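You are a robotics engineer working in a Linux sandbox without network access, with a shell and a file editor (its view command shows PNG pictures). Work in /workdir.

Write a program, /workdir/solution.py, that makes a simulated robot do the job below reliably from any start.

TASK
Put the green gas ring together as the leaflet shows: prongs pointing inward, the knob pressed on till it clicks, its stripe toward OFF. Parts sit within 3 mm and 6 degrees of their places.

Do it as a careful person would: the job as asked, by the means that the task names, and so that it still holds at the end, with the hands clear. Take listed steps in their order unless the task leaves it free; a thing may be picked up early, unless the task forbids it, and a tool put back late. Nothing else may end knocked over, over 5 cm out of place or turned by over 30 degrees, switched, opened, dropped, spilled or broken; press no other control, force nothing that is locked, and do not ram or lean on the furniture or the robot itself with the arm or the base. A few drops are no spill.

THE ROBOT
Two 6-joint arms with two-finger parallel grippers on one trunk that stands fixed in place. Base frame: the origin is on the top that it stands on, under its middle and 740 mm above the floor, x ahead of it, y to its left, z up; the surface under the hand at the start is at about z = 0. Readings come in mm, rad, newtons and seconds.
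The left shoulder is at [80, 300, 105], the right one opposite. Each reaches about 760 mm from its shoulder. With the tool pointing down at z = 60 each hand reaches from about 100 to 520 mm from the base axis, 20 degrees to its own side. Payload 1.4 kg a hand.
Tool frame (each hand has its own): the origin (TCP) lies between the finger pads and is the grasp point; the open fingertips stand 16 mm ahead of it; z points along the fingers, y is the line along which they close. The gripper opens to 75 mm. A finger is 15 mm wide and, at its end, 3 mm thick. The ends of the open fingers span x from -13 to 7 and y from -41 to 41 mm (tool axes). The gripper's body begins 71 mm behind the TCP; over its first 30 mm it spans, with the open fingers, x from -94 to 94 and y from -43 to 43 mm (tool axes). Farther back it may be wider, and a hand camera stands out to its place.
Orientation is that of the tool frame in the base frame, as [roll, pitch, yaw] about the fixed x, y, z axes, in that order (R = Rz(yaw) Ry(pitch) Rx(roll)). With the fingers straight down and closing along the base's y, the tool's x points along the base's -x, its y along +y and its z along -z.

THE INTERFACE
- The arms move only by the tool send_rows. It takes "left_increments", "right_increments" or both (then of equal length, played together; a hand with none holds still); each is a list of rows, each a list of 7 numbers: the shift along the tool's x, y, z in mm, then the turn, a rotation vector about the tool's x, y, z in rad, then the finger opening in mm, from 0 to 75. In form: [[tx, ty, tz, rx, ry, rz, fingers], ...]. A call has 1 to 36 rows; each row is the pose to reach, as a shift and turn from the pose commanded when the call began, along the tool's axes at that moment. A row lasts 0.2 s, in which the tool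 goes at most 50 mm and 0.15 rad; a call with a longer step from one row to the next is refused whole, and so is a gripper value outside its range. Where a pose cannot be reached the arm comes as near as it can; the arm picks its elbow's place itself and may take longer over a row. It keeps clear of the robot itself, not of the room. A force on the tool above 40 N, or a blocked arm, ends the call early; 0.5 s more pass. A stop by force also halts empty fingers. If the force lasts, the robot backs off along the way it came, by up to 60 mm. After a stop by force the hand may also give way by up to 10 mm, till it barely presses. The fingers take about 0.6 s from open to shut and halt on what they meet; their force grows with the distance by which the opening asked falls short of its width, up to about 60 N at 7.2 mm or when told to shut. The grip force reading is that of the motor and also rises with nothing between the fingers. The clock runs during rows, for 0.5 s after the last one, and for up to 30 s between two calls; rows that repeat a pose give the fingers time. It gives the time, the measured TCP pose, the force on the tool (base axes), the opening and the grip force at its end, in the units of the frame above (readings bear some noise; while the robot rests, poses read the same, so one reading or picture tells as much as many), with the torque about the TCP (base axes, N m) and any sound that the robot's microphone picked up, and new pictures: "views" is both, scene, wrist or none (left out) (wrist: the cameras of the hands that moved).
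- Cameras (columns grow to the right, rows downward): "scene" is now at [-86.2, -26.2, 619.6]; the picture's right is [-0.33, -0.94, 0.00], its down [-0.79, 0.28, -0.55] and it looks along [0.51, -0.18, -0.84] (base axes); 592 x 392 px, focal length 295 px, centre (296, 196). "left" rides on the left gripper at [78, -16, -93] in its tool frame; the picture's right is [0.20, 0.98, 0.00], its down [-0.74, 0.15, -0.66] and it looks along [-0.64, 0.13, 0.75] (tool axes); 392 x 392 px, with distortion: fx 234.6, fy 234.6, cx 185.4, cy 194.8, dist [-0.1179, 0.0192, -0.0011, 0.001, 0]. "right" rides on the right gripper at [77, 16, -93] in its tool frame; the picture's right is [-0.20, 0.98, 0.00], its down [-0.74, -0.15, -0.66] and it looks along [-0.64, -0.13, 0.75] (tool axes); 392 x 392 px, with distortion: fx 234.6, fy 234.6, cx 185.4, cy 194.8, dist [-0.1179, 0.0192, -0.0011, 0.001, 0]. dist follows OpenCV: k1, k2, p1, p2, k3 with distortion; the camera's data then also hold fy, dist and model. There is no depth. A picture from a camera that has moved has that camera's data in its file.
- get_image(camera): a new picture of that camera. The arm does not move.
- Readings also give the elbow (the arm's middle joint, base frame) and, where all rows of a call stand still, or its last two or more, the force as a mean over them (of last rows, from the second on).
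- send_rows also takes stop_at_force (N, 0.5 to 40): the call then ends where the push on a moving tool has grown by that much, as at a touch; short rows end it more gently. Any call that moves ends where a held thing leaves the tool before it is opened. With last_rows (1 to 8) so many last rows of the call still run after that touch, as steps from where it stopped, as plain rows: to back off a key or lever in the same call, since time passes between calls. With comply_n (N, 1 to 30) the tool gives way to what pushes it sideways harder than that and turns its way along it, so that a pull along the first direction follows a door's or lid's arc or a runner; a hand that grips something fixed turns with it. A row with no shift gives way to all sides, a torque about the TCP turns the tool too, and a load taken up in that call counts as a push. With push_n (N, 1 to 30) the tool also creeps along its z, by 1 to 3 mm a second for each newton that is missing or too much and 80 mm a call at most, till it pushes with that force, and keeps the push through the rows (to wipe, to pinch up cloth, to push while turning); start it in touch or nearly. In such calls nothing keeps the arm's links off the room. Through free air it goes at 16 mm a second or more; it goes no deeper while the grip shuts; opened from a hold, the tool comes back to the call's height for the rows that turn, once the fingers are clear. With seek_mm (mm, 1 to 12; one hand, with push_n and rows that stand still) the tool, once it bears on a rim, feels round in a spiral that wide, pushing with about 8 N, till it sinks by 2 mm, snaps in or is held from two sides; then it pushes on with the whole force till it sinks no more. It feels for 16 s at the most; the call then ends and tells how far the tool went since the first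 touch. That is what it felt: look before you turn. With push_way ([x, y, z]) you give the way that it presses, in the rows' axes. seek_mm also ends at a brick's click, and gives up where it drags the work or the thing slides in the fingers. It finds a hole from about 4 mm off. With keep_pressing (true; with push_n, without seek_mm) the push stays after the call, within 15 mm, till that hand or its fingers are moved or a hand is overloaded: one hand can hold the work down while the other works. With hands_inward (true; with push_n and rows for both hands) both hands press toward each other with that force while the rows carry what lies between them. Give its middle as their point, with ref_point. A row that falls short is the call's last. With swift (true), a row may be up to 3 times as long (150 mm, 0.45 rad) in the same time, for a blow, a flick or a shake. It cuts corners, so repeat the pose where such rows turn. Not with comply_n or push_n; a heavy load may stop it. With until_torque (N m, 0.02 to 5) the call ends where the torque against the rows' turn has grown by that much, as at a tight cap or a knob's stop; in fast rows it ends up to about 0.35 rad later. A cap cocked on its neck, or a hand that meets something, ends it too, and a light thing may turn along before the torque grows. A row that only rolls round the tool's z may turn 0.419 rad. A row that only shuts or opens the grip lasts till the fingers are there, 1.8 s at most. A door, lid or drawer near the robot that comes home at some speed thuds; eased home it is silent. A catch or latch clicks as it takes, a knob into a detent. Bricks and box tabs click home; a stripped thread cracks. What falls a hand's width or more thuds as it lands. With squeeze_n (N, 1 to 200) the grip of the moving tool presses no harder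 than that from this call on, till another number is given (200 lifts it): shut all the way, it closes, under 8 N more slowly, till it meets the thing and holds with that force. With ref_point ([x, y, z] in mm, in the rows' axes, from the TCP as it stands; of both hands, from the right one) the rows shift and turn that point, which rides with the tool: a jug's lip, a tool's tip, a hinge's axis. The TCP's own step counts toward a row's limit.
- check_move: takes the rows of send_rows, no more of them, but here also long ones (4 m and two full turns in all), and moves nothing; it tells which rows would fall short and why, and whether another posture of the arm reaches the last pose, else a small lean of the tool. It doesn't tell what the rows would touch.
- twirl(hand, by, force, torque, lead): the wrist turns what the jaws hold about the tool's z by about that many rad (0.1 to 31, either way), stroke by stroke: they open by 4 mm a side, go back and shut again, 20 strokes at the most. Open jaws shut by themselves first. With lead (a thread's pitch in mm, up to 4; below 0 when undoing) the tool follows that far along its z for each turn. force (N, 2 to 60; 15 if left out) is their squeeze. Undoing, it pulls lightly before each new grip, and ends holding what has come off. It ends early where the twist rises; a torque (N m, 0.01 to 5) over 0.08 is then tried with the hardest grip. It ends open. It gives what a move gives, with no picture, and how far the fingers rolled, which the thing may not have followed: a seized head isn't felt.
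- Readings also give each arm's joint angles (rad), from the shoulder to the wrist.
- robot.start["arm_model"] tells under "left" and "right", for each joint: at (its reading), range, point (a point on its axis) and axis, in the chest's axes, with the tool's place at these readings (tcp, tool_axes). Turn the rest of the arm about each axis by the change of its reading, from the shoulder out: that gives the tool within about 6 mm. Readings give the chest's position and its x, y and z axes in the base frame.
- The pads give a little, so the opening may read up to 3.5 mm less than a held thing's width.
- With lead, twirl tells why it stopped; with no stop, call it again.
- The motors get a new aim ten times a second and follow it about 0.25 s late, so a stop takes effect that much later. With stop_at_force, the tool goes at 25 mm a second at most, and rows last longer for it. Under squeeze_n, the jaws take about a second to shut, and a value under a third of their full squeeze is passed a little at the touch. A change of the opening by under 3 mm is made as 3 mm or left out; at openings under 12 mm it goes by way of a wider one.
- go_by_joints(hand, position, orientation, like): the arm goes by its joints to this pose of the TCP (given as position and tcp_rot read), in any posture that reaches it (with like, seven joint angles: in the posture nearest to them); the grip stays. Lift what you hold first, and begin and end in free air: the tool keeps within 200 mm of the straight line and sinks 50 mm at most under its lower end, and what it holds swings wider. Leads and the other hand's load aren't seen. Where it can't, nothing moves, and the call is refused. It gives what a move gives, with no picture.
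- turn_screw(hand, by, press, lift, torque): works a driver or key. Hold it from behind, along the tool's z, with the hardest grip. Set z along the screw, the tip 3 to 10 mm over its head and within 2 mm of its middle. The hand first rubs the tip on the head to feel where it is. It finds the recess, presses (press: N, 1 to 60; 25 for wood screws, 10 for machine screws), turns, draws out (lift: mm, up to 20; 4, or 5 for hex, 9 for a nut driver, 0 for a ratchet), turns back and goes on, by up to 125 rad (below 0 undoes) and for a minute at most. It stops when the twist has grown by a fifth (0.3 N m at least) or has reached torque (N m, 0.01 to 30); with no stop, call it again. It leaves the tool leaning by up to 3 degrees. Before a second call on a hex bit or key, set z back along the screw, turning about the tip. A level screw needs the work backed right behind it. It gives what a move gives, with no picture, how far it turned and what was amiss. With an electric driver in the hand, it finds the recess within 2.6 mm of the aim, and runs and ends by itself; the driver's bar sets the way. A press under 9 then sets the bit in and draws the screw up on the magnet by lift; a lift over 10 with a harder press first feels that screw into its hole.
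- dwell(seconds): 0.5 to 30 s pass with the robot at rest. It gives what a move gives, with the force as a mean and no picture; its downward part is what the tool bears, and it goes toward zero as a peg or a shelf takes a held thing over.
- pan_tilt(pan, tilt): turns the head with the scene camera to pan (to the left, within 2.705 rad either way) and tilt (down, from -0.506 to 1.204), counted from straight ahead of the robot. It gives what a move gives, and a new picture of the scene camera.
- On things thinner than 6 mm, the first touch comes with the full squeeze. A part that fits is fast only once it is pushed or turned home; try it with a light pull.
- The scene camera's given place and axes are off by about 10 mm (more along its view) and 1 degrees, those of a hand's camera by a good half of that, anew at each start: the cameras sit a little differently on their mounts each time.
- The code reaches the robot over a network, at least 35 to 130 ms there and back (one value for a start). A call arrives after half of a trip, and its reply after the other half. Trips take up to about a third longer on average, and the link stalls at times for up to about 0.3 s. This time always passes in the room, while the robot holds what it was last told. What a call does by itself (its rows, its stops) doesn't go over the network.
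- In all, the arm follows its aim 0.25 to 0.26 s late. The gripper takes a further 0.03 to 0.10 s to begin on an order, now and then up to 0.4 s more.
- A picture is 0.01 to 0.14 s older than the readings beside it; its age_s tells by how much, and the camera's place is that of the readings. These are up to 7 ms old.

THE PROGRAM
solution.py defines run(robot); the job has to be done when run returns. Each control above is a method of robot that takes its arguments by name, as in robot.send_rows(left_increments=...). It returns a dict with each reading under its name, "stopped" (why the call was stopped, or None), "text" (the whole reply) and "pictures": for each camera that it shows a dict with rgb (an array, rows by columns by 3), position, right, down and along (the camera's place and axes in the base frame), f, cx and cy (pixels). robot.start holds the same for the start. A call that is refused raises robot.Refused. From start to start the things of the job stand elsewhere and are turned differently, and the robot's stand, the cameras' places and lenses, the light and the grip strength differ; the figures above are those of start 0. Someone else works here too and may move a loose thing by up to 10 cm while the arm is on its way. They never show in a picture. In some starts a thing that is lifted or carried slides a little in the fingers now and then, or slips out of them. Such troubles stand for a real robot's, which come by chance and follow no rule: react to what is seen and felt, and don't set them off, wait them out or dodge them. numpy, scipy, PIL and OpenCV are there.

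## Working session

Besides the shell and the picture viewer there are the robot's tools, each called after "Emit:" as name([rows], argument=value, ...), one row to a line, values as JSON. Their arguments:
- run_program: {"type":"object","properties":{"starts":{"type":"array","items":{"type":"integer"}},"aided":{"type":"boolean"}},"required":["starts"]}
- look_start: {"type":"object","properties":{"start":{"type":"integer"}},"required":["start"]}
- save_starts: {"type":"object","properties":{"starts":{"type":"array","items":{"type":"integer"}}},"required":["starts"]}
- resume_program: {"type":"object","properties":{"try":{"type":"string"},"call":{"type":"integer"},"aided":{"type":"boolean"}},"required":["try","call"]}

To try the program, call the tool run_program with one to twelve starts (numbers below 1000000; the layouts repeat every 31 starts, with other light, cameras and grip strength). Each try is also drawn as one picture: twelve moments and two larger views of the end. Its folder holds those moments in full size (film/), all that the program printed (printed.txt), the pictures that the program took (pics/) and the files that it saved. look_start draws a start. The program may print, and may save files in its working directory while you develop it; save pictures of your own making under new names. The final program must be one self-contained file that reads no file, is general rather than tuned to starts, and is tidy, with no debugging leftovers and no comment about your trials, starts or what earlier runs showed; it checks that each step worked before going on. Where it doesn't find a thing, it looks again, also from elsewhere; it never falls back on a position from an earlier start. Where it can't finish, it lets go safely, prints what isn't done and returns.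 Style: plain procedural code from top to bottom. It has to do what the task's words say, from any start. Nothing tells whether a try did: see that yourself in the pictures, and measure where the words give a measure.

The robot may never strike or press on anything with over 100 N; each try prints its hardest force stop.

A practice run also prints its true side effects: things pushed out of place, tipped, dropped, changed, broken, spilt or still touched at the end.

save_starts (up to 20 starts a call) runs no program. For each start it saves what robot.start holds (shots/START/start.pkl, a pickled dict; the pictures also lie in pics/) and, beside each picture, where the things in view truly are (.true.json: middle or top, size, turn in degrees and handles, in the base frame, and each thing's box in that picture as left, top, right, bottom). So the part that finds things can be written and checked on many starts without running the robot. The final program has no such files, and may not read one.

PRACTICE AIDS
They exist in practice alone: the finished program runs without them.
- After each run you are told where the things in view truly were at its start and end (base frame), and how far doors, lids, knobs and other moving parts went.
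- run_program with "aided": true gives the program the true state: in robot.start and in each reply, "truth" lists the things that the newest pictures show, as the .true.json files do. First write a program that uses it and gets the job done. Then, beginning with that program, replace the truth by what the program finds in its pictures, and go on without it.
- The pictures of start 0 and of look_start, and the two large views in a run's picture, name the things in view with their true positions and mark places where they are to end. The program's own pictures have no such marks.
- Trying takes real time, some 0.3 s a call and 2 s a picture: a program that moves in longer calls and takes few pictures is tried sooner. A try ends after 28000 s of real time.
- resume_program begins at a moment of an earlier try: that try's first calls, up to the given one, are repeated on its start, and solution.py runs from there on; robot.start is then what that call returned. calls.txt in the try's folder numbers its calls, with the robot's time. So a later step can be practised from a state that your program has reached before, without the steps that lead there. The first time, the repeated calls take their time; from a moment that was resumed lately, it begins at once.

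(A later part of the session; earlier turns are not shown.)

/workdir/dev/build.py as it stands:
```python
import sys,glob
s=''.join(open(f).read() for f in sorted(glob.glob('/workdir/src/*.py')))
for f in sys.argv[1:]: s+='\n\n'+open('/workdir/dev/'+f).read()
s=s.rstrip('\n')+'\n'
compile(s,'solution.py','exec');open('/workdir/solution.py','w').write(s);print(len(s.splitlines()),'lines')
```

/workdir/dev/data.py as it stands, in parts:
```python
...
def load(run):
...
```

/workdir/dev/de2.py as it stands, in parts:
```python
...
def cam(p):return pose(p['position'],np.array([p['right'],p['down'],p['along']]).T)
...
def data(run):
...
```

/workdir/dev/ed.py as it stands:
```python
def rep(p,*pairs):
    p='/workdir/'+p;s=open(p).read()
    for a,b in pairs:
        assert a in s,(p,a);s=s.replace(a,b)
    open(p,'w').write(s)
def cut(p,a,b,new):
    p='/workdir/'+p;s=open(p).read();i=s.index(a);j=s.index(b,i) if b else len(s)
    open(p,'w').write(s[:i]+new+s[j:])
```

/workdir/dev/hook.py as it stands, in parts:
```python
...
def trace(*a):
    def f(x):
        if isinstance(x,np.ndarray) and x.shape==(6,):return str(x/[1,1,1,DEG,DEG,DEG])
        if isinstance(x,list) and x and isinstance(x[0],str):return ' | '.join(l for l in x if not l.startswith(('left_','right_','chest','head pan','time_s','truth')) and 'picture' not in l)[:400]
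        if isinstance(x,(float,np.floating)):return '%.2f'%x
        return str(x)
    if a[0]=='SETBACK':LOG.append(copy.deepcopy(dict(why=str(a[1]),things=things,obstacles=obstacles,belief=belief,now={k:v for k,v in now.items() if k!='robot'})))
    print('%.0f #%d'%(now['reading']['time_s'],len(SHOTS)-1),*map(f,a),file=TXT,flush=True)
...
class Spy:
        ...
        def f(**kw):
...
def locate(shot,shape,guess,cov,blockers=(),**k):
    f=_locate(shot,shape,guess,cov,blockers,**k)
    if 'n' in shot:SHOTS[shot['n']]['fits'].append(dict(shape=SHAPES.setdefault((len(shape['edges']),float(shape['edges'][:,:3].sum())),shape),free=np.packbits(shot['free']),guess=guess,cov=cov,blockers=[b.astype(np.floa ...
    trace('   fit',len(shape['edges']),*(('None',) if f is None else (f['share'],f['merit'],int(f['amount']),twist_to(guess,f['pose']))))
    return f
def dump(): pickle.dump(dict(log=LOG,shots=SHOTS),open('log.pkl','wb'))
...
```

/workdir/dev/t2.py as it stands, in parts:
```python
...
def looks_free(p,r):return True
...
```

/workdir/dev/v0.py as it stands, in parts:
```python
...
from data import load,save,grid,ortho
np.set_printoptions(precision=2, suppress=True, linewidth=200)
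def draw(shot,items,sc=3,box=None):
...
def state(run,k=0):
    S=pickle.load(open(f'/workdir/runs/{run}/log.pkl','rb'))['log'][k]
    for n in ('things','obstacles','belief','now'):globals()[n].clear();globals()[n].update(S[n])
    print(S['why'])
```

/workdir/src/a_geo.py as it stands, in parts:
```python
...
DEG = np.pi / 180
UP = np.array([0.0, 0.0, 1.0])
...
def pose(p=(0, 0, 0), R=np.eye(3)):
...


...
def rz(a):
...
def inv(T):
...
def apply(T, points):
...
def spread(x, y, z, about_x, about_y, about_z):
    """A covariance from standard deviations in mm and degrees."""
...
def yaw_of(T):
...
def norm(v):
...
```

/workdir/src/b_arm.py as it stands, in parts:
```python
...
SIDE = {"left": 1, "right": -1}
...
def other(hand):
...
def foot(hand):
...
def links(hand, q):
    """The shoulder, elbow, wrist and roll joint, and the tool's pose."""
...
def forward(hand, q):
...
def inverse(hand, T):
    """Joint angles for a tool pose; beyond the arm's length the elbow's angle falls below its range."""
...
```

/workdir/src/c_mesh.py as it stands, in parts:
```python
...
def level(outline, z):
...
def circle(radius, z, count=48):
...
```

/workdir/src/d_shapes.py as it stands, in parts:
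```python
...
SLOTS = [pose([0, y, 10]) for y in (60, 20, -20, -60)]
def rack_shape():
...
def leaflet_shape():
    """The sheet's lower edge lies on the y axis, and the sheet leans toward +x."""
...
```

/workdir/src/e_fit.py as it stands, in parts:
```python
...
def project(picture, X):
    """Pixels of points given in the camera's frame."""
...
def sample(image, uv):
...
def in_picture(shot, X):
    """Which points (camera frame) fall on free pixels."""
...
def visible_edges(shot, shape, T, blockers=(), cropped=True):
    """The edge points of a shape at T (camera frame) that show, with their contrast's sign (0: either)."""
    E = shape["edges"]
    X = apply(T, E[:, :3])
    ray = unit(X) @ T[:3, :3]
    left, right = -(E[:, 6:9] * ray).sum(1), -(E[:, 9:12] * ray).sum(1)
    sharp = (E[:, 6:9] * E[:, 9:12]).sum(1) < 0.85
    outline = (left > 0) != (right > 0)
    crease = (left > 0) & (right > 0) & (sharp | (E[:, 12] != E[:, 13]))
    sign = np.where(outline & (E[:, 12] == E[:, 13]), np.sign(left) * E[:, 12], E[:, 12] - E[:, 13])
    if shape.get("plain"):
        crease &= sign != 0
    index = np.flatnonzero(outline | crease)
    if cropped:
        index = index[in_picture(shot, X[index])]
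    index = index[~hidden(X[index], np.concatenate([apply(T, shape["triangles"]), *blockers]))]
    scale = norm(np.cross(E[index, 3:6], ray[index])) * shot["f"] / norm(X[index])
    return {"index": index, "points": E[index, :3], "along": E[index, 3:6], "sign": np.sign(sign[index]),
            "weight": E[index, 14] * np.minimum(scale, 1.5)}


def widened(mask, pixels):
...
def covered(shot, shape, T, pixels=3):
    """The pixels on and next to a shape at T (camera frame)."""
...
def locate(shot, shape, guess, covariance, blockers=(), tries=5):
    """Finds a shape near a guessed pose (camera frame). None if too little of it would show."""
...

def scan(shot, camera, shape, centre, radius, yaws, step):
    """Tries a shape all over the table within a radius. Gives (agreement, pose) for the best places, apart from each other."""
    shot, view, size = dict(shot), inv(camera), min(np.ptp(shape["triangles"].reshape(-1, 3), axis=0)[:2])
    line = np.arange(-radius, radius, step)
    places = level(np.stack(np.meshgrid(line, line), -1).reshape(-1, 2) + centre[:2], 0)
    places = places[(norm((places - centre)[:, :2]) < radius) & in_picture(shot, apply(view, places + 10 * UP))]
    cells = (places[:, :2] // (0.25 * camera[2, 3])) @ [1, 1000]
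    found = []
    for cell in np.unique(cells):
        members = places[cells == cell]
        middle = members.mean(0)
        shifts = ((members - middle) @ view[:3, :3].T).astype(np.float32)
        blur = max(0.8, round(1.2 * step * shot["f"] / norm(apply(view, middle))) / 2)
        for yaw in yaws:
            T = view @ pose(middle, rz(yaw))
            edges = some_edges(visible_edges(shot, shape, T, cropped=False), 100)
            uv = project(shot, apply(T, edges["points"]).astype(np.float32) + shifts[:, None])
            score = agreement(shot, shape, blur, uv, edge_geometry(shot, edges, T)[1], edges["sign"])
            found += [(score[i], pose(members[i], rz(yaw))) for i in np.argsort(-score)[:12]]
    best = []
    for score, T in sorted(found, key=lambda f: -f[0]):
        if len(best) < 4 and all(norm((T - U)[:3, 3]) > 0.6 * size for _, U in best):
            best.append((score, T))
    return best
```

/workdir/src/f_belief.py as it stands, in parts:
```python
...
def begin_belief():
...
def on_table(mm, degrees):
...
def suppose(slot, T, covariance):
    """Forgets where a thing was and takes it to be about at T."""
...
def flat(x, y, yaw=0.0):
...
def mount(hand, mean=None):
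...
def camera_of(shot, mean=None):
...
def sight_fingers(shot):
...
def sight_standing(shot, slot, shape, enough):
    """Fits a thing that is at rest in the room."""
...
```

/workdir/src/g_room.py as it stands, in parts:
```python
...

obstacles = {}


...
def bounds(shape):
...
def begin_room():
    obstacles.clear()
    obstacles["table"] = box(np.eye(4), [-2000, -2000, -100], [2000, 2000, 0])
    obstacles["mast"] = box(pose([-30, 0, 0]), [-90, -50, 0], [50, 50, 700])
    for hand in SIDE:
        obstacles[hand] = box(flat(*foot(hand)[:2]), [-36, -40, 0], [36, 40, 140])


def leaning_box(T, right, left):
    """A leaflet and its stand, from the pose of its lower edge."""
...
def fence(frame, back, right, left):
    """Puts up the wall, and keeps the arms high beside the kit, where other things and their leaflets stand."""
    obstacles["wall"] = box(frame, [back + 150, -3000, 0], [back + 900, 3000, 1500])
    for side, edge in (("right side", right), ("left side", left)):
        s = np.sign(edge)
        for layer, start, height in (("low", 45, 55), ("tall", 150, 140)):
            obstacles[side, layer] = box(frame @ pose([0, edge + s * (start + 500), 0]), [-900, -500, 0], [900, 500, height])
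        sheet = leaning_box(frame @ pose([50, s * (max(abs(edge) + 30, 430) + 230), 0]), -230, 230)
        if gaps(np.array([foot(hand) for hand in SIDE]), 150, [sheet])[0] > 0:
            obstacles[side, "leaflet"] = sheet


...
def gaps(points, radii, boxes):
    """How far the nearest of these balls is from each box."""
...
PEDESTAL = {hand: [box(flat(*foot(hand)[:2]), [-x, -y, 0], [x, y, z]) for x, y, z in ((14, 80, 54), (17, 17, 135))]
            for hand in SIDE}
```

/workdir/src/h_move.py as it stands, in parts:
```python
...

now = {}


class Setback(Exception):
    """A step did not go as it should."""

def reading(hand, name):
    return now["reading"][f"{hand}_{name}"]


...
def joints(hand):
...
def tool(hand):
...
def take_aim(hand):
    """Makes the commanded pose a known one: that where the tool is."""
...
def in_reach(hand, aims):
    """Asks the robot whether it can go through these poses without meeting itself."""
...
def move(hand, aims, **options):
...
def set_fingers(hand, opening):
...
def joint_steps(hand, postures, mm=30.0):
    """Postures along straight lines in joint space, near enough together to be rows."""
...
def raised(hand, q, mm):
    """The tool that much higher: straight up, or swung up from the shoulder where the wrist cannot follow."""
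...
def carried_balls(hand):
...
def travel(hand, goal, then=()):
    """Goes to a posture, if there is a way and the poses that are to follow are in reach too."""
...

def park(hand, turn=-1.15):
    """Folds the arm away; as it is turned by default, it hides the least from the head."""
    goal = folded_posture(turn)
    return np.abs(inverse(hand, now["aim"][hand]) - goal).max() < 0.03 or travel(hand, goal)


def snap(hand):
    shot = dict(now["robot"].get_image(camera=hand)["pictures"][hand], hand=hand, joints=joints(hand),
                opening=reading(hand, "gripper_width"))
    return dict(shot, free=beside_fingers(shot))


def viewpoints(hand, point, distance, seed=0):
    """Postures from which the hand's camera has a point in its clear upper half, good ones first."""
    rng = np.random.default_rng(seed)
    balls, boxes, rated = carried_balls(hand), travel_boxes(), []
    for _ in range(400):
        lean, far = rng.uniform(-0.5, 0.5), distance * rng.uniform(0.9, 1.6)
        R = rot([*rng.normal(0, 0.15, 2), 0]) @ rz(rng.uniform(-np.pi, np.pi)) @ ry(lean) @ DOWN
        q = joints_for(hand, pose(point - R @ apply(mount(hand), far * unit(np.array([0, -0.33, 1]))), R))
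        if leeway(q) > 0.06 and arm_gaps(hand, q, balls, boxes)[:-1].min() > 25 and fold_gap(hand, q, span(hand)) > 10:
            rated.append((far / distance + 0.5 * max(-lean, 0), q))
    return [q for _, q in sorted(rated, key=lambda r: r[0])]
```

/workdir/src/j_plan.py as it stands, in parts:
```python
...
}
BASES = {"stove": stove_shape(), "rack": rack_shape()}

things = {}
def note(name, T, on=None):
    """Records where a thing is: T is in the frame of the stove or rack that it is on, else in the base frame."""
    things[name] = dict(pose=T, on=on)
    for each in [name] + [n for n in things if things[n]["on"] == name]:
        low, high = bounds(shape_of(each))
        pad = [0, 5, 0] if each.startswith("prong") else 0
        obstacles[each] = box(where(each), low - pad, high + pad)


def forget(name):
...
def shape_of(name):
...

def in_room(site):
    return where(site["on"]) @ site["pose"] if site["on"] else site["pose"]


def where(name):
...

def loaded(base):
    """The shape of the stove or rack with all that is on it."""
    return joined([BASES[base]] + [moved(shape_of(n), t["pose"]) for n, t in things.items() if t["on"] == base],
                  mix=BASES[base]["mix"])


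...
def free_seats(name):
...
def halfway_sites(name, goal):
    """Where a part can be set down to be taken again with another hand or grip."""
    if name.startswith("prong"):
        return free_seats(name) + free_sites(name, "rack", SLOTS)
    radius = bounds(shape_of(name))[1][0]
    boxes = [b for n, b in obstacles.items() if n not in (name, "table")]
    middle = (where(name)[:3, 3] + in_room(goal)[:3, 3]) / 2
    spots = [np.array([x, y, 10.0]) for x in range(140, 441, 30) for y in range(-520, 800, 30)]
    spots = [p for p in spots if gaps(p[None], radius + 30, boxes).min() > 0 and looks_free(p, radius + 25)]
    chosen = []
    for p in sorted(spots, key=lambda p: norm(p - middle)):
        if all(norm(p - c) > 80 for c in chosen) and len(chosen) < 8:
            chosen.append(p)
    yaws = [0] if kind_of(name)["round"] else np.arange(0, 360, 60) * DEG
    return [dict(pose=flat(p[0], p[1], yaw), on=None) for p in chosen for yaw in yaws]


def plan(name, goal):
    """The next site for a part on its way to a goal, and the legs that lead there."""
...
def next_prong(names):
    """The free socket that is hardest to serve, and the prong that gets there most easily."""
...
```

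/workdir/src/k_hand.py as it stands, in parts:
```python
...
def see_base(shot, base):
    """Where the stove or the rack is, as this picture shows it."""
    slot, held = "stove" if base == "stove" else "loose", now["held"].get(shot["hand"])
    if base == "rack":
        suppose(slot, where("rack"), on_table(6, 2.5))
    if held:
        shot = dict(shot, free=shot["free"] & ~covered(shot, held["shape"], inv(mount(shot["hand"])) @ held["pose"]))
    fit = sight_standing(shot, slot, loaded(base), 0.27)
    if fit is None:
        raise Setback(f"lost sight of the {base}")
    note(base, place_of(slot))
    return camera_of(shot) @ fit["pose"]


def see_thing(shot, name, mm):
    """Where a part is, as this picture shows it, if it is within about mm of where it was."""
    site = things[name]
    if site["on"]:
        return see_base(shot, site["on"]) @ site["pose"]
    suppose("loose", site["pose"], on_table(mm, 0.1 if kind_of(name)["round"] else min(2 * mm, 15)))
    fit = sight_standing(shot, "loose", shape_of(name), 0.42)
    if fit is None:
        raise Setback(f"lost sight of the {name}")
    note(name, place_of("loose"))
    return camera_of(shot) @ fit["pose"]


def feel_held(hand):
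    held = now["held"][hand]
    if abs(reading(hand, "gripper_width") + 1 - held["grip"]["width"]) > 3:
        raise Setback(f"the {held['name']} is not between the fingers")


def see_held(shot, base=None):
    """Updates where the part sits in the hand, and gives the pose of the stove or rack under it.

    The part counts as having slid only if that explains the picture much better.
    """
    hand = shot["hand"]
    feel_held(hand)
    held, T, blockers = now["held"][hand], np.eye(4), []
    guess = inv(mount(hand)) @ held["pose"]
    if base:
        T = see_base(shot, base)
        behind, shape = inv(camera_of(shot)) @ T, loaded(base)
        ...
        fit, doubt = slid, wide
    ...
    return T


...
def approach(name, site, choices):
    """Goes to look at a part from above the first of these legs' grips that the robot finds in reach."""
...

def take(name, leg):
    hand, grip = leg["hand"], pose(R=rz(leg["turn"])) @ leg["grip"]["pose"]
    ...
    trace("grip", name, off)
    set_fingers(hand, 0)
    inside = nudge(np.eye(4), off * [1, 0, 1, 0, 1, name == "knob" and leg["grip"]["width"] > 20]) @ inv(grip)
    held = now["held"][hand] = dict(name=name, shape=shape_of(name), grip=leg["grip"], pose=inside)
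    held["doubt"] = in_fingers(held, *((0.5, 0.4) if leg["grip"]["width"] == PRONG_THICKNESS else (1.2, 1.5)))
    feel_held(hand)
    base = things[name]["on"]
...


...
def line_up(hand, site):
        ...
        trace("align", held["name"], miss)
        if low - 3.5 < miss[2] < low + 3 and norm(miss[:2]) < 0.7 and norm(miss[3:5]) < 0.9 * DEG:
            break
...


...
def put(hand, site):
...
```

```bash
cd /workdir/dev; export OMP_NUM_THREADS=1 OPENBLAS_NUM_THREADS=1; cat > ../src/l_find.py <<'E'
# ---------------------------------------------------------------------------
# Finding things: the head's camera suggests places, and a hand's camera confirms them
# ---------------------------------------------------------------------------

# Against the table, as logarithms: the least and most brightness, and the least and most of blue over red.
LOOKS = {"dish": (-1.3, -0.2, 0.15, 0.8), "ring": (-1.2, 0.3, -2.0, -0.45), "head": (-0.4, 0.6, -0.03, 0.12),
         "cap": (-1.5, -0.35, -0.06, 0.1), "knob": (-2.2, -0.45, -0.06, 0.12)}


def robot_balls(eye):
    """The mast's foot and both arms with their loads, but for the lower arm that carries this camera."""
    balls = [(-30, 0, 0, 45)]
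    for hand in SIDE:
        (shoulder, elbow, wrist, roller), T = links(hand, joints(hand))
        base = foot(hand) * [1, 1, 0]
        balls += [(*(base + [x, y, 0]), 16) for x in (-18, 0, 18) for y in range(-84, 85, 14)]
        balls += [(*p, 34) for p in np.linspace(base + 20 * UP, shoulder, 5)]
        balls += [(*p, r) for p, r in zip(np.linspace(shoulder, elbow, 12), np.linspace(34, 54, 12))]
        if hand != eye:
            balls += [(*p, 38) for p in [*np.linspace(elbow, wrist, 10), roller]]
            balls += [(*apply(T, ball[:3]), max(ball[3], 18)) for ball in carried_balls(hand)]
    return np.array(balls)


def beside_robot(shot, camera):
    mask, balls = np.zeros(shot["rgb"].shape[:2], np.uint8), robot_balls(shot.get("hand"))
    for X, radius in zip(apply(inv(camera), balls[:, :3]), balls[:, 3]):
        if X[2] > max(radius, 0.45 * norm(X)):
            cv2.circle(mask, tuple(project(shot, X).round().astype(int)), int(radius * shot["f"] / X[2]), 1, -1)
    return mask == 0


def survey():
    """Pictures from the head all over the table, with the folded arms turned one way and then another."""
    shots = []
    for turn in (0.0, PARKED):
        for hand in SIDE:
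            park(hand, turn)
        for pan in (-0.75, 0.0, 0.75):
            now["reading"] = now["robot"].pan_tilt(pan=pan, tilt=0.95)
            shot = dict(now["reading"]["pictures"]["scene"])
            shot["camera"] = pose(shot["position"], np.array([shot["right"], shot["down"], shot["along"]]).T)
            shots.append(dict(shot, free=beside_robot(shot, shot["camera"])))
    return shots


def look_at(point, attempt=0):
    """A picture of a point from the nearest hand that can see it, or None."""
    for hand in sorted(SIDE, key=lambda h: norm(point - foot(h)) + 200 * (h in now["held"])):
        if viewpoints(hand, point, 240):
            park(other(hand))
            calibrate(hand)
            if any(travel(hand, q) for q in viewpoints(hand, point, 240, attempt)[:8]):
                shot = without_load(snap(hand))
                return dict(shot, camera=camera_of(shot), free=shot["free"] & beside_robot(shot, camera_of(shot)))
    return None


def calibrate(hand):
    """Learns the camera's mount from the fingers, and the joints' offsets from unlike views of the stove."""
    if hand in now["calibrated"]:
        return
    for opening in (20, 75):
        set_fingers(hand, opening)
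        sight_fingers(snap(hand))
    seen = []
    for q in viewpoints(hand, apply(where("stove"), [-20, 0, 60]), 210, now["setbacks"]):
        if len(seen) < 3 and all(abs(q[5] - p[5]) > 0.6 for p in seen) and travel(hand, q):
            see_base(snap(hand), "stove")
            seen.append(q)
    now["calibrated"].add(hand)


def settled_fit(shot, shape, T, covariance):
    """The fit of a shape near T (base frame), with its pose put back flat on the table."""
    fit = locate(shot, shape, inv(shot["camera"]) @ T, covariance, tries=3)
    if fit:
        U = shot["camera"] @ fit["pose"]
        eye, middle = shot["camera"][:3, 3], U[:3, 3]
        fit["place"] = flat(*(eye + (middle - eye) * eye[2] / (eye[2] - middle[2]))[:2], yaw_of(U))
    return fit


def stove_in(shot):
    """The stove's fit near the green that a picture from the head shows, or None."""
    places = grid_round(np.array([300.0, 0.0]), 800, 8) + 30 * UP
    X = apply(inv(shot["camera"]), places)
    red, green, blue = np.log(sample(shot["rgb"], project(shot, X)[None])[0] + 4.0).T
    greens = places[in_picture(shot, X) & (green - red > 0.4) & (green - blue > 0) & (green - blue < 0.5) & (places[:, 0] < 600)]
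    if len(greens) < 8:
        return None
    found = scan(shot, loaded("stove"), np.median(greens, axis=0), 230, np.arange(-75, 76, 5) * DEG, 6)
    fits = [settled_fit(shot, loaded("stove"), T, spread(6, 6, 6, 1, 1, 3)) for _, T in found]
    return max([fit for fit in fits if fit and fit["share"] > 0.45], key=evidence, default=None)


def evidence(fit):
    return fit["share"] * min(fit["amount"], 120)


def leaflet_beside(shots):
    """The leaflet's pose in the stove's frame, from pictures that show both, or None."""
    found = []
    for shot in shots:
        stove = shot["stove"]["place"]
        for score, T in scan(shot, BASES["leaflet"], apply(stove, [190, 0, 0]), 180, yaw_of(stove) + np.arange(-18, 19, 3) * DEG, 6):
            fit = settled_fit(shot, BASES["leaflet"], T, spread(5, 5, 6, 1, 1, 2))
            trace("  leaflet", score, fit and fit["share"], (inv(stove) @ T)[:2, 3])
            if fit and score > 0.3 and fit["share"] > 0.6:
                found.append((score * fit["share"], inv(stove) @ fit["place"]))
    return max(found, key=lambda f: f[0])[1] if found else None


def find_stove():
    """Finds the stove and, the first time, all that stands round it."""
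    shots = survey()
    for shot in shots:
        shot["stove"] = stove_in(shot)
    showing = [shot for shot in shots if shot["stove"]]
    if not showing:
        raise Lost("stove")
    T = max((shot["stove"] for shot in showing), key=evidence)["place"]
    note("stove", T)
    suppose("stove", T, on_table(14, 2))
    now["lost"].discard("stove")
    if not now["calibrated"]:
        room["leaflet"] = leaflet_beside(showing)
        furnish(20)
        for names in (["rack"], list(LOOKS)):
            for _, name, place in best_apart([s for shot in shots for s in spot(shot, names, T[:3, 3], 560)]):
                note(name, place)
            furnish(20)
    shot = look_at(apply(T, [-20, 0, 60]), now["setbacks"])
    if shot:
        see_base(shot, "stove")
    if "frame" not in room:
        furnish(6)
        room["frame"] = where("stove")


def furnish(pad):
    """Sets up the leaflet and the fence, by where the stove first stood and by all places that the kit has been seen at."""
    frame, leaflet = room.get("frame", where("stove")), room["leaflet"]
    if "frame" not in room and leaflet is None:
        obstacles["leaflet"] = leaning_box(frame @ pose([140, 0, 0]), -330, 330)
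    elif "frame" not in room:
        things["leaflet"] = dict(pose=frame @ leaflet, on=None)
        obstacles["leaflet"] = leaning_box(frame @ leaflet @ pose([-pad, 0, 0]), -210 - pad, 210 + pad)
    room["kit"] += [apply(where(name), circle(radius_of(name), 0, 8)) for name in things if name != "leaflet"]
    sideways = apply(inv(frame), np.vstack(room["kit"]))[:, 1]
    fence(frame, 150 if leaflet is None else leaflet[0, 3], min(sideways.min(), -300), max(sideways.max(), 300))


def unlikeness(shot, name, T):
    """How far the colours on and round a part at T (camera frame) are from those of that part on the bare table."""
    body = covered(shot, shape_of(name), T, 0).astype(np.uint8)
    size = np.sqrt(body.sum())
    inside = ~widened(1 - body, 1) & shot["free"]
    around = widened(body, int(3 + size / 6)) & ~widened(body, int(2 + size / 20)) & shot["free"]
    if inside.sum() < 0.4 * body.sum() or around.sum() < 8:
        return 1.0
    colours = np.log(shot["rgb"] + 4.0)
    table = np.median(colours[around], axis=0)
    part, near = np.median(colours[inside], axis=0) - table, colours[around] - table
    darkest, brightest, reddest, bluest = LOOKS[name]

    def beyond(value, low, high):
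        return max(low - value, value - high, 0)

    return (0.6 * np.mean((np.abs(near.mean(1)) > 0.25) | (np.ptp(near, axis=1) > 0.12))
            + 0.3 * beyond(part.mean(), darkest, brightest) + 2 * beyond(part[2] - part[0], reddest, bluest)
            + 2 * beyond(table[0] - table[2], -0.14, 0.18))


def spot(shot, names, centre, radius):
    """(rating, name, pose) for the places where a picture seems to show one of these things on the table."""
    shot, view = dict(shot), inv(shot["camera"])
    for name, site in things.items():
        if name not in names and site["on"] not in names and (name not in LOOKS or site["on"]):
            shot["free"] = shot["free"] & ~covered(shot, shape_of(name), view @ where(name), 2)
    fixed = [obstacles[name] for name in ("stove", "leaflet", "wall", "mast", *SIDE)]
    found = []
    for name in names:
        shape = loaded(name) if name == "rack" else shape_of(name)
        yaws, step = {"rack": (np.arange(0, 360, 9), 7), "knob": (np.arange(0, 360, 30), 3)}.get(name, ([0], 3))
        for _, T in scan(shot, shape, centre, radius, np.multiply(yaws, DEG), step):
            fit = settled_fit(shot, shape, T, spread(step, step, 4, 1, 1, 180 / len(yaws) if len(yaws) > 1 else 0.1))
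            if fit and gaps(fit["place"][None, :3, 3] + 30 * UP, 0, fixed).min() > -25:
                whole = visible_edges(shot, shape, fit["pose"], cropped=False)["weight"].sum()
                rating = fit["share"] * min(1, 0.3 + fit["amount"] / whole)
                found.append((rating - (unlikeness(shot, name, fit["pose"]) if name in LOOKS else 0), name, fit["place"]))
    return sorted([sighting for sighting in found if sighting[0] > 0.25], key=lambda sighting: -sighting[0])


def best_apart(sightings):
    """The best sighting of each thing, where no better one of another thing lies."""
    best = []
    for rating, name, T in sorted(sightings, key=lambda sighting: -sighting[0]):
        if all(name != n and norm((T - U)[:3, 3]) > 0.9 * (radius_of(name) + radius_of(n)) for _, n, U in best):
            best.append((rating, name, T))
    return best


def rivals(name):
    """The things that are looked for together, so that none is taken for another."""
    held = [h["name"] for h in now["held"].values()]
    return [name] if name == "rack" else [n for n in LOOKS if n not in held and (n == name or not on_stove(n))]


def places_to_look(name):
    """Where it was last; then what new pictures from the head suggest; then all round the stove."""
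    stove = where("stove")[:3, 3]
    last = now["last place"].get(name, stove)
    if name in now["last place"]:
        yield last
    sightings = [s for shot in survey() for s in spot(shot, rivals(name), stove, 620)]
    yield from [T[:3, 3] for _, n, T in best_apart(sightings) + sorted(sightings, key=lambda s: -s[0]) if n == name][:6]
    everywhere = [p for p in grid_round(stove, 520, 150) if gaps(p[None], 0, [obstacles["wall"]])[0] > 100]
    hiding = [foot(hand) * [1, 1, 0] + [50, 80 * SIDE[hand], 0] for hand in SIDE if norm(foot(hand) - stove) < 600]
    yield from hiding + sorted(everywhere, key=lambda p: norm(p - last))


def find(name):
    """Searches for the rack or a loose part till a hand's camera shows it clearly."""
    looked = []
    for place in places_to_look(name):
        while place is not None and all(norm(place - p) > 50 for p in looked):
            shot = look_at(place, len(looked) + now["setbacks"])
            looked.append(place)
            sightings, place = best_apart(spot(shot, rivals(name), place, 260)) if shot else [], None
            trace("  spot", name, [(n, round(r, 2)) for r, n, _ in sightings])
            for rating, n, T in sightings:
                if rating > 0.48 and (n == name or n not in things or norm((where(n) - T)[:3, 3]) < 140):
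                    note(n, T)
                    now["lost"].discard(n)
                elif n == name:
                    place = T[:3, 3]
            if name not in now["lost"]:
                return furnish(6)
    raise Setback(f"the {name} is nowhere to be seen")


E
cat > ../src/m_run.py <<'E'
# ---------------------------------------------------------------------------
# The job
# ---------------------------------------------------------------------------

PRONGS = [f"prong {k}" for k in range(4)]
ORDER = ["dish", "head", "ring", "cap", *PRONGS, "knob"]


def begin(robot):
    now.clear()
    now.update({"robot": robot, "reading": robot.start, "aim": {}, "held": {}, "calibrated": set(), "setbacks": 0,
                "opening": {hand: 75.0 for hand in SIDE}, "sag": {hand: np.zeros(6) for hand in SIDE},
                "lost": {"stove", "rack", *LOOKS}, "last place": {}, "searched": set(), "errand": None})
    begin_belief()
    begin_room()
    things.clear()
    things.update({name: dict(pose=slot, on="rack") for name, slot in zip(PRONGS, SLOTS)})
    for hand in SIDE:
        take_aim(hand)
        park(hand, joints(hand)[0])


def next_errand():
    """The next part in the leaflet's order and its seat, or None when all are in place."""
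    todo = [name for name in ORDER if not seated(name)]
    if now["errand"] and now["errand"][0] in todo[:1] + [n for n in todo if todo[0] in PRONGS and n in PRONGS]:
        return now["errand"]
    if todo and todo[0] in PRONGS:
        return next_prong([name for name in todo if name in PRONGS])
    return (todo[0], free_seats(todo[0])[0]) if todo else None


def fetch(name, goal):
    """Picks up a part, if it is still where it was; else only learns where it is."""
    site, choices = plan(name, goal)
    for hand in {leg["hand"] for leg in choices[:1]} - now["calibrated"]:
        park(other(hand))
        return calibrate(hand)
    leg, before = approach(name, site, choices), where(name)
    see_thing(snap(leg["hand"]), name, 5)
    if norm((where(name) - before)[:3, 3]) < 15:
        trace("LEG", name, leg["hand"], leg["cost"], round(-np.arcsin(leg['grip']['pose'][2,0])/DEG), leg['grip']['width'], 'goal' if site is goal else 'relay')
        take(name, leg, site)


def deliver(hand):
    """Puts the held part at its site or, if that has failed twice, back where it came from."""
    held = now["held"][hand]
    held["tries"] += 1
    put(hand, held["sites"][held["tries"] % 4 in (3, 0)])


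def step():
    """Does the next thing that is needed. True when the job is done."""
    unsought = [name for name in ("rack", *LOOKS) if name in now["lost"] - now["searched"]]
    if "stove" in now["lost"]:
        find_stove()
    elif unsought:
        now["searched"].add(unsought[0])
        find(unsought[0])
    elif now["held"]:
        deliver(*now["held"])
    else:
        now["errand"] = next_errand()
        if now["errand"] is None:
            return True
        name, goal = now["errand"]
        missing = now["lost"] & {name, things.get(name, {}).get("on")}
        find(*missing) if missing else fetch(name, goal)
    return False


def recover(setback):
    """Notes what is lost and gets the hands up and clear."""
    if isinstance(setback, Lost):
        lose(setback.name)
    for hand in SIDE:
        if hand in now["held"] and not holding(hand):
            held = now["held"].pop(hand)
            now["last place"][held["name"]] = (tool(hand) @ held["pose"])[:3, 3] * [1, 1, 0]
            lose(held["name"])
        if hand not in now["held"] and now["opening"][hand] == 0:
            set_fingers(hand, min(reading(hand, "gripper_width") + 14, 75))
        if tool(hand)[2, 3] < 150:
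            lift(hand)


def lose(name):
    now["lost"].add(name)
    now["searched"].discard(name)
    if name in LOOKS:
        forget(name)


def run(robot):
    begin(robot)
    trouble = None
    while now["setbacks"] < 12:
        try:
            if trouble:
                trouble, setback = None, trouble
                recover(setback)
            if step():
                break
        except Setback as setback:
            trace("SETBACK", setback)
            trouble = setback
            now["setbacks"] += 1
    for hand in SIDE:
        park(hand)
    todo = [name for name in ORDER if not seated(name)]
    print("Not done: " + ", ".join(todo) if todo else "The gas ring is put together.")
E
cat > /tmp/e.py <<'E'
import sys;sys.path.insert(0,'/workdir/dev')
from ed import *
rep('src/e_fit.py',
('def scan(shot, camera, shape, centre, radius, yaws, step):','''def grid_round(centre, radius, step):
    line = np.arange(-(radius // step), radius // step + 1) * step
    offsets = np.stack(np.meshgrid(line, line), -1).reshape(-1, 2)
    return level(centre[:2] + offsets[norm(offsets) <= radius], 0)


def scan(shot, shape, centre, radius, yaws, step):'''),
('''    shot, view, size = dict(shot), inv(camera), min(np.ptp(shape["triangles"].reshape(-1, 3), axis=0)[:2])
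    line = np.arange(-radius, radius, step)
    places = level(np.stack(np.meshgrid(line, line), -1).reshape(-1, 2) + centre[:2], 0)
    places = places[(norm((places - centre)[:, :2]) < radius) & in_picture(shot, apply(view, places + 10 * UP))]
    cells = (places[:, :2] // (0.25 * camera[2, 3])) @ [1, 1000]
''','''    shot, view, size = dict(shot), inv(shot["camera"]), min(np.ptp(shape["triangles"].reshape(-1, 3), axis=0)[:2])
    places = grid_round(centre, radius, step)
    places = places[in_picture(dict(shot, free=np.ones_like(shot["free"])), apply(view, places + 10 * UP))]
    cells = (places[:, :2] // (0.25 * shot["camera"][2, 3])) @ [1, 1000]
'''),
('''    return {"index": index, "points"''','''    return {"index": index, "points"'''))
rep('src/g_room.py',('obstacles = {}\n','obstacles, room = {}, {}\n'),
('''    obstacles.clear()
''','''    obstacles.clear()
    room.clear()
    room["kit"] = []
'''),
('''        if gaps(np.array([foot(hand) for hand in SIDE]), 150, [sheet])[0] > 0:
''','''        obstacles.pop((side, "leaflet"), None)
        if gaps(np.array([foot(hand) for hand in SIDE]), 150, [sheet])[0] > 0:
'''))
rep('src/h_move.py',
('''def reading(hand''','''class Lost(Setback):
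    """A thing is not where it was."""

    def __init__(self, name):
        super().__init__(f"lost sight of the {name}")
        self.name = name


def reading(hand'''),
('now = {}\n','PARKED = -1.15\n\nnow = {}\n'),('turn=-1.15','turn=PARKED'),
('''def snap(hand):''','''def lift(hand):
    q = inverse(hand, now["aim"][hand])
    aims = [forward(hand, p) for p in joint_steps(hand, [q, raised(hand, q, 15), raised(hand, q, 35)], 5)[1:]]
    if in_reach(hand, aims):
        move(hand, aims)


def snap(hand):'''),
('''def viewpoints(''','''def without_load(shot):
    """The same picture with the pixels of the held part left out."""
    held = now["held"].get(shot["hand"])
    if held is None:
        return shot
    return dict(shot, free=shot["free"] & ~covered(shot, held["shape"], inv(mount(shot["hand"])) @ held["pose"]))


def viewpoints('''))
rep('src/j_plan.py',
('"rack": rack_shape()}','"rack": rack_shape(), "leaflet": leaflet_shape()}'),
('''    things[name] = dict(pose=T, on=on)
''','''    things[name] = dict(pose=T, on=on)
    now["last place"][name] = where(name)[:3, 3] * [1, 1, 0]
'''),
('''def in_room(site):''','''def radius_of(name):
    return bounds(shape_of(name))[1][1]


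def in_room(site):'''),
('''def loaded(base):''','''def on_stove(name):
    return name in things and things[name]["on"] == "stove"


def seated(name):
    return on_stove(name)


def loaded(base):'''),
('''    radius = bounds(shape_of(name))[1][0]
    boxes = [b for n, b in obstacles.items() if n not in (name, "table")]
''','''    boxes = [b for n, b in obstacles.items() if n not in (name, "table")] + [PEDESTAL[hand][0] for hand in SIDE]
    bare = cv2.convexHull(np.vstack(room["kit"])[:, :2].astype(np.float32))
'''),
('''    spots = [np.array([x, y, 10.0]) for x in range(140, 441, 30) for y in range(-520, 800, 30)]
    spots = [p for p in spots if gaps(p[None], radius + 30, boxes).min() > 0 and looks_free(p, radius + 25)]
''','''    spots = [p for p in grid_round(middle, 450, 30) + 10 * UP if cv2.pointPolygonTest(bare, tuple(p[:2]), True) > radius_of(name)
             and gaps(p[None], radius_of(name) + 30, boxes).min() > 0]
'''))
rep('src/k_hand.py',
('''    slot, held = "stove" if base == "stove" else "loose", now["held"].get(shot["hand"])
''','''    slot = "stove" if base == "stove" else "loose"
'''),
('''    if held:
        shot = dict(shot, free=shot["free"] & ~covered(shot, held["shape"], inv(mount(shot["hand"])) @ held["pose"]))
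    fit = sight_standing(shot, slot, loaded(base), 0.27)
''','''    fit = sight_standing(without_load(shot), slot, loaded(base), 0.27 if base == "stove" else 0.45)
'''),
('raise Setback(f"lost sight of the {base}")','raise Lost(base)'),('raise Setback(f"lost sight of the {name}")','raise Lost(name)'),
('''def feel_held(hand):
    held = now["held"][hand]
    if abs(reading(hand, "gripper_width") + 1 - held["grip"]["width"]) > 3:
        raise Setback(f"the {held['name']} is not between the fingers")
''','''def holding(hand):
    return reading(hand, "gripper_width") > 0.45 * now["held"][hand]["grip"]["width"]
'''),
('''    feel_held(hand)
    held, T, blockers = now["held"][hand], np.eye(4), []
''','''    held, T, blockers = now["held"][hand], np.eye(4), []
    if not holding(hand):
        raise Setback(f"the {held['name']} has left the fingers")
'''),
('def take(name, leg):','def take(name, leg, site):'),
('''    set_fingers(hand, 0)
''','''    set_fingers(hand, 0)
    width = reading(hand, "gripper_width")
    if width < 1.4 or abs(width - leg["grip"]["width"]) > 3.8:
        raise Lost(name)
'''),
('''grip=leg["grip"], pose=inside)''','''grip=leg["grip"], pose=inside,
                                    sites=(site, things[name]), tries=0)'''),
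('''    feel_held(hand)
    base =''','''    base ='''),
('''        if low - 3.5 < miss[2] < low + 3 and norm(miss[:2]) < 0.7 and norm(miss[3:5]) < 0.9 * DEG:''',
'''        if low - 3.5 < miss[2] < low + 3 and norm(miss[:2]) < 0.7 and norm(miss[3:] * [1, 1, 0.5]) < 0.9 * DEG:'''))
E
python3 /tmp/e.py
cat > t5.py <<'E'
_run=run
_survey=survey
def survey():
    S=_survey()
    for s in S:s['n']=len(SHOTS);SHOTS.append(dict(shot=dict(s),fits=[],t=now['reading']['time_s']))
    return S
_find=find
def find(name):
    trace('FIND',name);_find(name);trace('FOUND',name,where(name)[:2,3].round(),round(yaw_of(where(name))/DEG))
_find_stove=find_stove
def find_stove():
    trace('FIND stove');_find_stove();trace('FOUND stove',[(n,where(n)[:2,3].round().tolist()) for n in things if not things[n]['on']],[s['stove'] for s in []])
def run(robot):
    try:_run(Spy(robot))
    finally:
        LOG.append(copy.deepcopy(dict(why='end',things=things,obstacles=obstacles,belief=belief,room=room,now={k:v for k,v in now.items() if k!='robot'})));dump()
E
python3 - <<'E'
from ed import *
rep('dev/hook.py',("belief=belief,now=","belief=belief,room=room,now="),
("    if 'n' in shot:SHOTS","    if 'camera' in shot and 'tries' in k:return f\n    if 'n' in shot:SHOTS"))
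rep('dev/v0.py',("for n in ('things','obstacles','belief','now')","for n in ('things','obstacles','belief','now','room')"),("np.set_printoptions","def trace(*a):pass\nnp.set_printoptions"))
E
python3 build.py hook.py t5.py
cat > de6.py <<'E'
from de2 import *
import de2
exec(open('/workdir/src/l_find.py').read())
def trace(*a):pass
for r in sys.argv[1:]:
    D=pickle.load(open(f'/workdir/runs/{r}/data.pkl','rb'));L=D['L'];t0=time.time()
    now.update({'last place':{},'held':{},'opening':dict(left=75,right=75),'reading':dict(left_gripper_width=75,right_gripper_width=75)});begin_belief();begin_room();things.clear()
    things.update({name: dict(pose=slot, on="rack") for name, slot in zip(PRONGS, SLOTS)})
    shots=D['scene']
    for s in shots:
        s['camera']=cam(s);joints=lambda h:s['q'][h];s['free']=beside_robot(s,s['camera']);s['stove']=stove_in(s)
    showing=[s for s in shots if s['stove']]
    print(r,[s['stove'] and (round(s['stove']['share'],2),int(norm((s['stove']['place']-L['stove'])[:3,3]))) for s in shots],'%.0fs'%(time.time()-t0))
    T=max((s['stove'] for s in showing),key=evidence)['place'];note('stove',T)
    trace=lambda *a:print(*a) if a[1]>.28 else 0
    room['leaflet']=leaflet_beside(showing);furnish(20)
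    for names in (['rack'],list(LOOKS)):
        for ra,name,place in best_apart([x for shot in shots for x in spot(shot,names,T[:3,3],560)]):
            note(name,place);print('   ',name,'%.2f'%ra,int(norm((place-L[name])[:3,3])),end='')
    print(' %.0fs'%(time.time()-t0))
E
python3 de6.py 020_start0 020_start1 020_start7 > /tmp/a0 2>&1 & python3 de6.py 020_start16 020_start17 020_start26 > /tmp/a1 2>&1; wait; cat /tmp/a0 /tmp/a1
```

```text
1760 lines
020_start0 [(np.float64(0.68), 11), (np.float64(0.71), 22), (np.float64(0.76), 29)] 5s
  leaflet 0.50509715 0.750281839223444 [207.38   7.61]
  leaflet 0.39893425 0.5730140528277798 [ 220.44 -135.8 ]
  leaflet 0.30844766 0.6485588982059518 [192.16 108.64]
  leaflet 0.58555627 0.7842511502577921 [201.4    7.08]
  leaflet 0.35858902 0.5193931180251482 [192.05 108.65]
  leaflet 0.3569801 0.5697849575992893 [ 214.6  -136.32]
  leaflet 0.3054445 0.4466606372074533 [344.79  20.28]
Traceback (most recent call last):
  File "/workdir/dev/de6.py", line 16, in <module>
    room['leaflet']=leaflet_beside(showing);furnish(20)
                                            ~~~~~~~^^^^
  File "<string>", line 149, in furnish
  File "/workdir/src/j_plan.py", line 71, in where
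    return in_room(things[name])
  File "/workdir/src/j_plan.py", line 67, in in_room
    return where(site["on"]) @ site["pose"] if site["on"] else site["pose"]
           ~~~~~^^^^^^^^^^^^
  File "/workdir/src/j_plan.py", line 71, in where
    return in_room(things[name])
                   ~~~~~~^^^^^^
KeyError: 'rack'
020_start16 [None, None, None] 0s
Traceback (most recent call last):
  File "/workdir/dev/de6.py", line 14, in <module>
    T=max((s['stove'] for s in showing),key=evidence)['place'];note('stove',T)
      ~~~^^^^^^^^^^^^^^^^^^^^^^^^^^^^^^^^^^^^^^^^^^^^
ValueError: max() iterable argument is empty
```

```bash
cd /workdir/dev; export OMP_NUM_THREADS=1 OPENBLAS_NUM_THREADS=1; python3 - <<'E'
from ed import *
rep('src/l_find.py',
('for name in things if name != "leaflet"]','for name in things if name in obstacles and name != "leaflet"]'),
('        if name not in names and site["on"] not in names and','        if name in obstacles and name not in names and site["on"] not in names and'),
('if fit and score > 0.3 and fit["share"] > 0.6:','if fit and score > 0.41 and fit["share"] > 0.62:'))
cut('src/l_find.py','def stove_in(shot):','def evidence','''def stove_in(shot, thorough):
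    """The stove's fit in a picture from the head, or None. It is sought near what looks green, or all over the table."""
    centre, radius = np.array([300.0, 0.0]), 700
    if not thorough:
        places = grid_round(centre, radius, 6) + 30 * UP
        X = apply(inv(shot["camera"]), places)
        u, v = project(shot, X[in_picture(shot, X)]).round().astype(int).T
        red, green, blue = np.log(shot["rgb"][v, u] + 4.0).T
        greens = places[in_picture(shot, X)][(green - red > 0.3) & (green - blue > 0) & (green - blue < 0.4)]
        if (greens[:, 0] < 600).sum() < 8:
            return None
        centre, radius = np.median(greens[greens[:, 0] < 600], axis=0), 230
    found = scan(shot, loaded("stove"), centre, radius, np.arange(-75, 76, 5) * DEG, 6)
    fits = [settled_fit(shot, loaded("stove"), T, spread(6, 6, 6, 1, 1, 3)) for _, T in found]
    return max([fit for fit in fits if fit and fit["share"] > 0.5], key=evidence, default=None)


''')
rep('src/l_find.py',('''    for shot in shots:
        shot["stove"] = stove_in(shot)
    showing = [shot for shot in shots if shot["stove"]]
    if not showing:
        raise Lost("stove")
''','''    for thorough in (False, True):
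        showing = [dict(shot, stove=fit) for shot in shots if (fit := stove_in(shot, thorough))]
        if showing:
            break
    else:
        raise Lost("stove")
'''))
rep('dev/de6.py',("stove_in(s)","stove_in(s,False)"),("round(s['stove']['share'],2)","int(100*s['stove']['share'])"),("if a[1]>.28","if a[1]>.4"))
E
python3 de6.py 020_start0 020_start1 020_start7 > /tmp/a0 2>&1 & python3 de6.py 020_start16 020_start17 020_start26 > /tmp/a1 2>&1; wait; cat /tmp/a0 /tmp/a1
```

```text
020_start0 [(68, 11), (71, 22), (76, 28)] 6s
  leaflet 0.50165427 0.750403413947638 [207.38   7.61]
  leaflet 0.58670515 0.7854153627707523 [201.4    7.07]
    rack 0.50 27    cap 0.78 20    dish 0.68 15    head 0.62 10    ring 0.52 14 41s
020_start1 [None, None, None] 7s
Traceback (most recent call last):
  File "/workdir/dev/de6.py", line 14, in <module>
    T=max((s['stove'] for s in showing),key=evidence)['place'];note('stove',T)
      ~~~^^^^^^^^^^^^^^^^^^^^^^^^^^^^^^^^^^^^^^^^^^^^
ValueError: max() iterable argument is empty
020_start16 [None, (60, 20), None] 5s
  leaflet 0.5652214 0.7383148266838868 [189.95 102.  ]
    rack 0.82 16    cap 0.81 19    knob 0.68 19    head 0.33 667 37s
020_start17 [(72, 28), (68, 33), None] 6s
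  leaflet 0.5783886 0.7129327059767157 [158.83 -18.99]
    rack 0.66 36    head 0.75 26    cap 0.74 40    dish 0.64 21    knob 0.62 33    ring 0.46 23 50s
020_start26 [(80, 8), (78, 9), (79, 9)] 6s
  leaflet 0.40554738 0.8061346871415523 [195.15  97.54]
  leaflet 0.5916114 0.862881442008268 [195.37  97.53]
  leaflet 0.5270637 0.7964240644526992 [191.03  93.33]
    rack 0.72 10    cap 0.84 11    head 0.79 6    ring 0.73 7    knob 0.70 13    dish 0.69 7 51s
```

```bash
cd /workdir/dev; export OMP_NUM_THREADS=1 OPENBLAS_NUM_THREADS=1; python3 -m cProfile -s cumtime de6.py 020_start26 | grep -v -e frozen -e '<module>' | head -26 | cut -c1-130
```

```text
020_start26 [(80, 8), (78, 9), (79, 9)] 9s
  leaflet 0.40554738 0.8061346871415523 [195.15  97.54]
  leaflet 0.5916114 0.862881442008268 [195.37  97.53]
  leaflet 0.5270637 0.7964240644526992 [191.03  93.33]
    rack 0.72 10    cap 0.84 11    head 0.79 6    ring 0.73 7    knob 0.70 13    dish 0.69 7 70s
         10100215 function calls (10085450 primitive calls) in 71.847 seconds

   Ordered by: cumulative time

   ncalls  tottime  percall  cumtime  percall filename:lineno(function)
    395/1    0.012    0.000   71.849   71.849 {built-in method builtins.exec}
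       24    9.975    0.416   61.137    2.547 e_fit.py:212(scan)
        6    0.104    0.017   59.478    9.913 <string>:180(spot)
     9791    4.215    0.000   26.050    0.003 e_fit.py:42(visible_edges)
    10049    6.056    0.001   16.157    0.002 e_fit.py:145(agreement)
     9791   10.084    0.001   15.298    0.002 e_fit.py:21(hidden)
        3    0.020    0.007    8.542    2.847 <string>:84(stove_in)
       96    0.121    0.001    8.293    0.086 <string>:74(settled_fit)
       96    0.012    0.000    8.161    0.085 e_fit.py:184(locate)
    50840    4.942    0.000    7.064    0.000 e_fit.py:5(project)
    11864    6.123    0.001    6.123    0.001 {remap}
       95    0.178    0.002    5.807    0.061 e_fit.py:157(likely_twists)
      665    0.960    0.001    5.481    0.008 e_fit.py:166(score)
   128774    5.356    0.000    5.356    0.000 {method 'reduce' of 'numpy.ufunc' objects}
    59054    1.870    0.000    5.313    0.000 numeric.py:1556(cross)
    10084    0.690    0.000    3.729    0.000 e_fit.py:84(edge_geometry)
```

```bash
cd /workdir/dev; export OMP_NUM_THREADS=1 OPENBLAS_NUM_THREADS=1; python3 - <<'E'
from ed import *
rep('src/e_fit.py',
('''    places = grid_round(centre, radius, step)
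''','''    shape = dict(shape, edges=np.random.default_rng(0).permutation(shape["edges"])[:max(900, len(shape["edges"]) // 3)])
    places = grid_round(centre, radius, step)
'''),('0.25 * shot["camera"][2, 3]','0.33 * shot["camera"][2, 3]'),('cropped=False), 100)','cropped=False), 80)'),
('''            found += [(score[i], pose(members[i], rz(yaw))) for i in np.argsort(-score)[:12]]
''','''            found += [(score[i], members[i], yaw) for i in np.argsort(-score)[:12]]
'''),
('''    for score, T in sorted(found, key=lambda f: -f[0]):
        if len(best) < 4 and all(norm((T - U)[:3, 3]) > 0.6 * size for _, U in best):
            best.append((score, T))
''','''    for score, place, yaw in sorted(found, key=lambda f: -f[0]):
        if len(best) < 4 and all(norm(place - T[:3, 3]) > 0.6 * size for _, T in best):
            best.append((score, pose(place, rz(yaw))))
'''))
rep('src/l_find.py',('"knob": (np.arange(0, 360, 30), 3)}.get(name, ([0], 3))','"knob": (np.arange(0, 360, 45), 4)}.get(name, ([0], 4))'),('np.arange(0, 360, 9), 7)','np.arange(0, 360, 12), 8)'))
E
python3 de6.py 020_start0 020_start7 > /tmp/a0 2>&1 & python3 de6.py 020_start17 020_start26 > /tmp/a1 2>&1; wait; cat /tmp/a0 /tmp/a1; python3 build.py hook.py t5.py
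```

```text
020_start0 [(68, 11), (71, 22), (76, 28)] 4s
  leaflet 0.49447003 0.750403413947638 [207.38   7.61]
  leaflet 0.41935223 0.5728611251009326 [ 220.43 -135.8 ]
  leaflet 0.6162554 0.7854153627707523 [201.4    7.07]
    rack 0.51 27    cap 0.78 20    dish 0.68 8    head 0.62 10    ring 0.50 16 27s
020_start7 [(76, 22), None, (78, 10)] 3s
  leaflet 0.51742685 0.7993953005759392 [206.08  40.17]
  leaflet 0.4603199 0.9636773808804802 [207.48  34.21]
    rack 0.63 23    cap 0.75 17    knob 0.68 16    ring 0.68 13    dish 0.67 25    head 0.67 18 21s
020_start17 [(75, 28), (68, 33), None] 5s
  leaflet 0.6083766 0.7129327059767157 [158.83 -18.99]
  leaflet 0.42425823 0.5898349215542907 [ 156.78 -163.48]
  leaflet 0.4056719 0.4602878278655678 [262.45 -56.34]
    rack 0.66 36    head 0.75 26    cap 0.73 40    dish 0.65 21    knob 0.57 36    ring 0.47 23 26s
020_start26 [(80, 8), (78, 9), (64, 10)] 5s
  leaflet 0.62745774 0.862881442008268 [195.37  97.53]
    rack 0.72 10    cap 0.84 11    head 0.79 6    ring 0.74 7    knob 0.69 12    dish 0.69 7 25s
1766 lines
```

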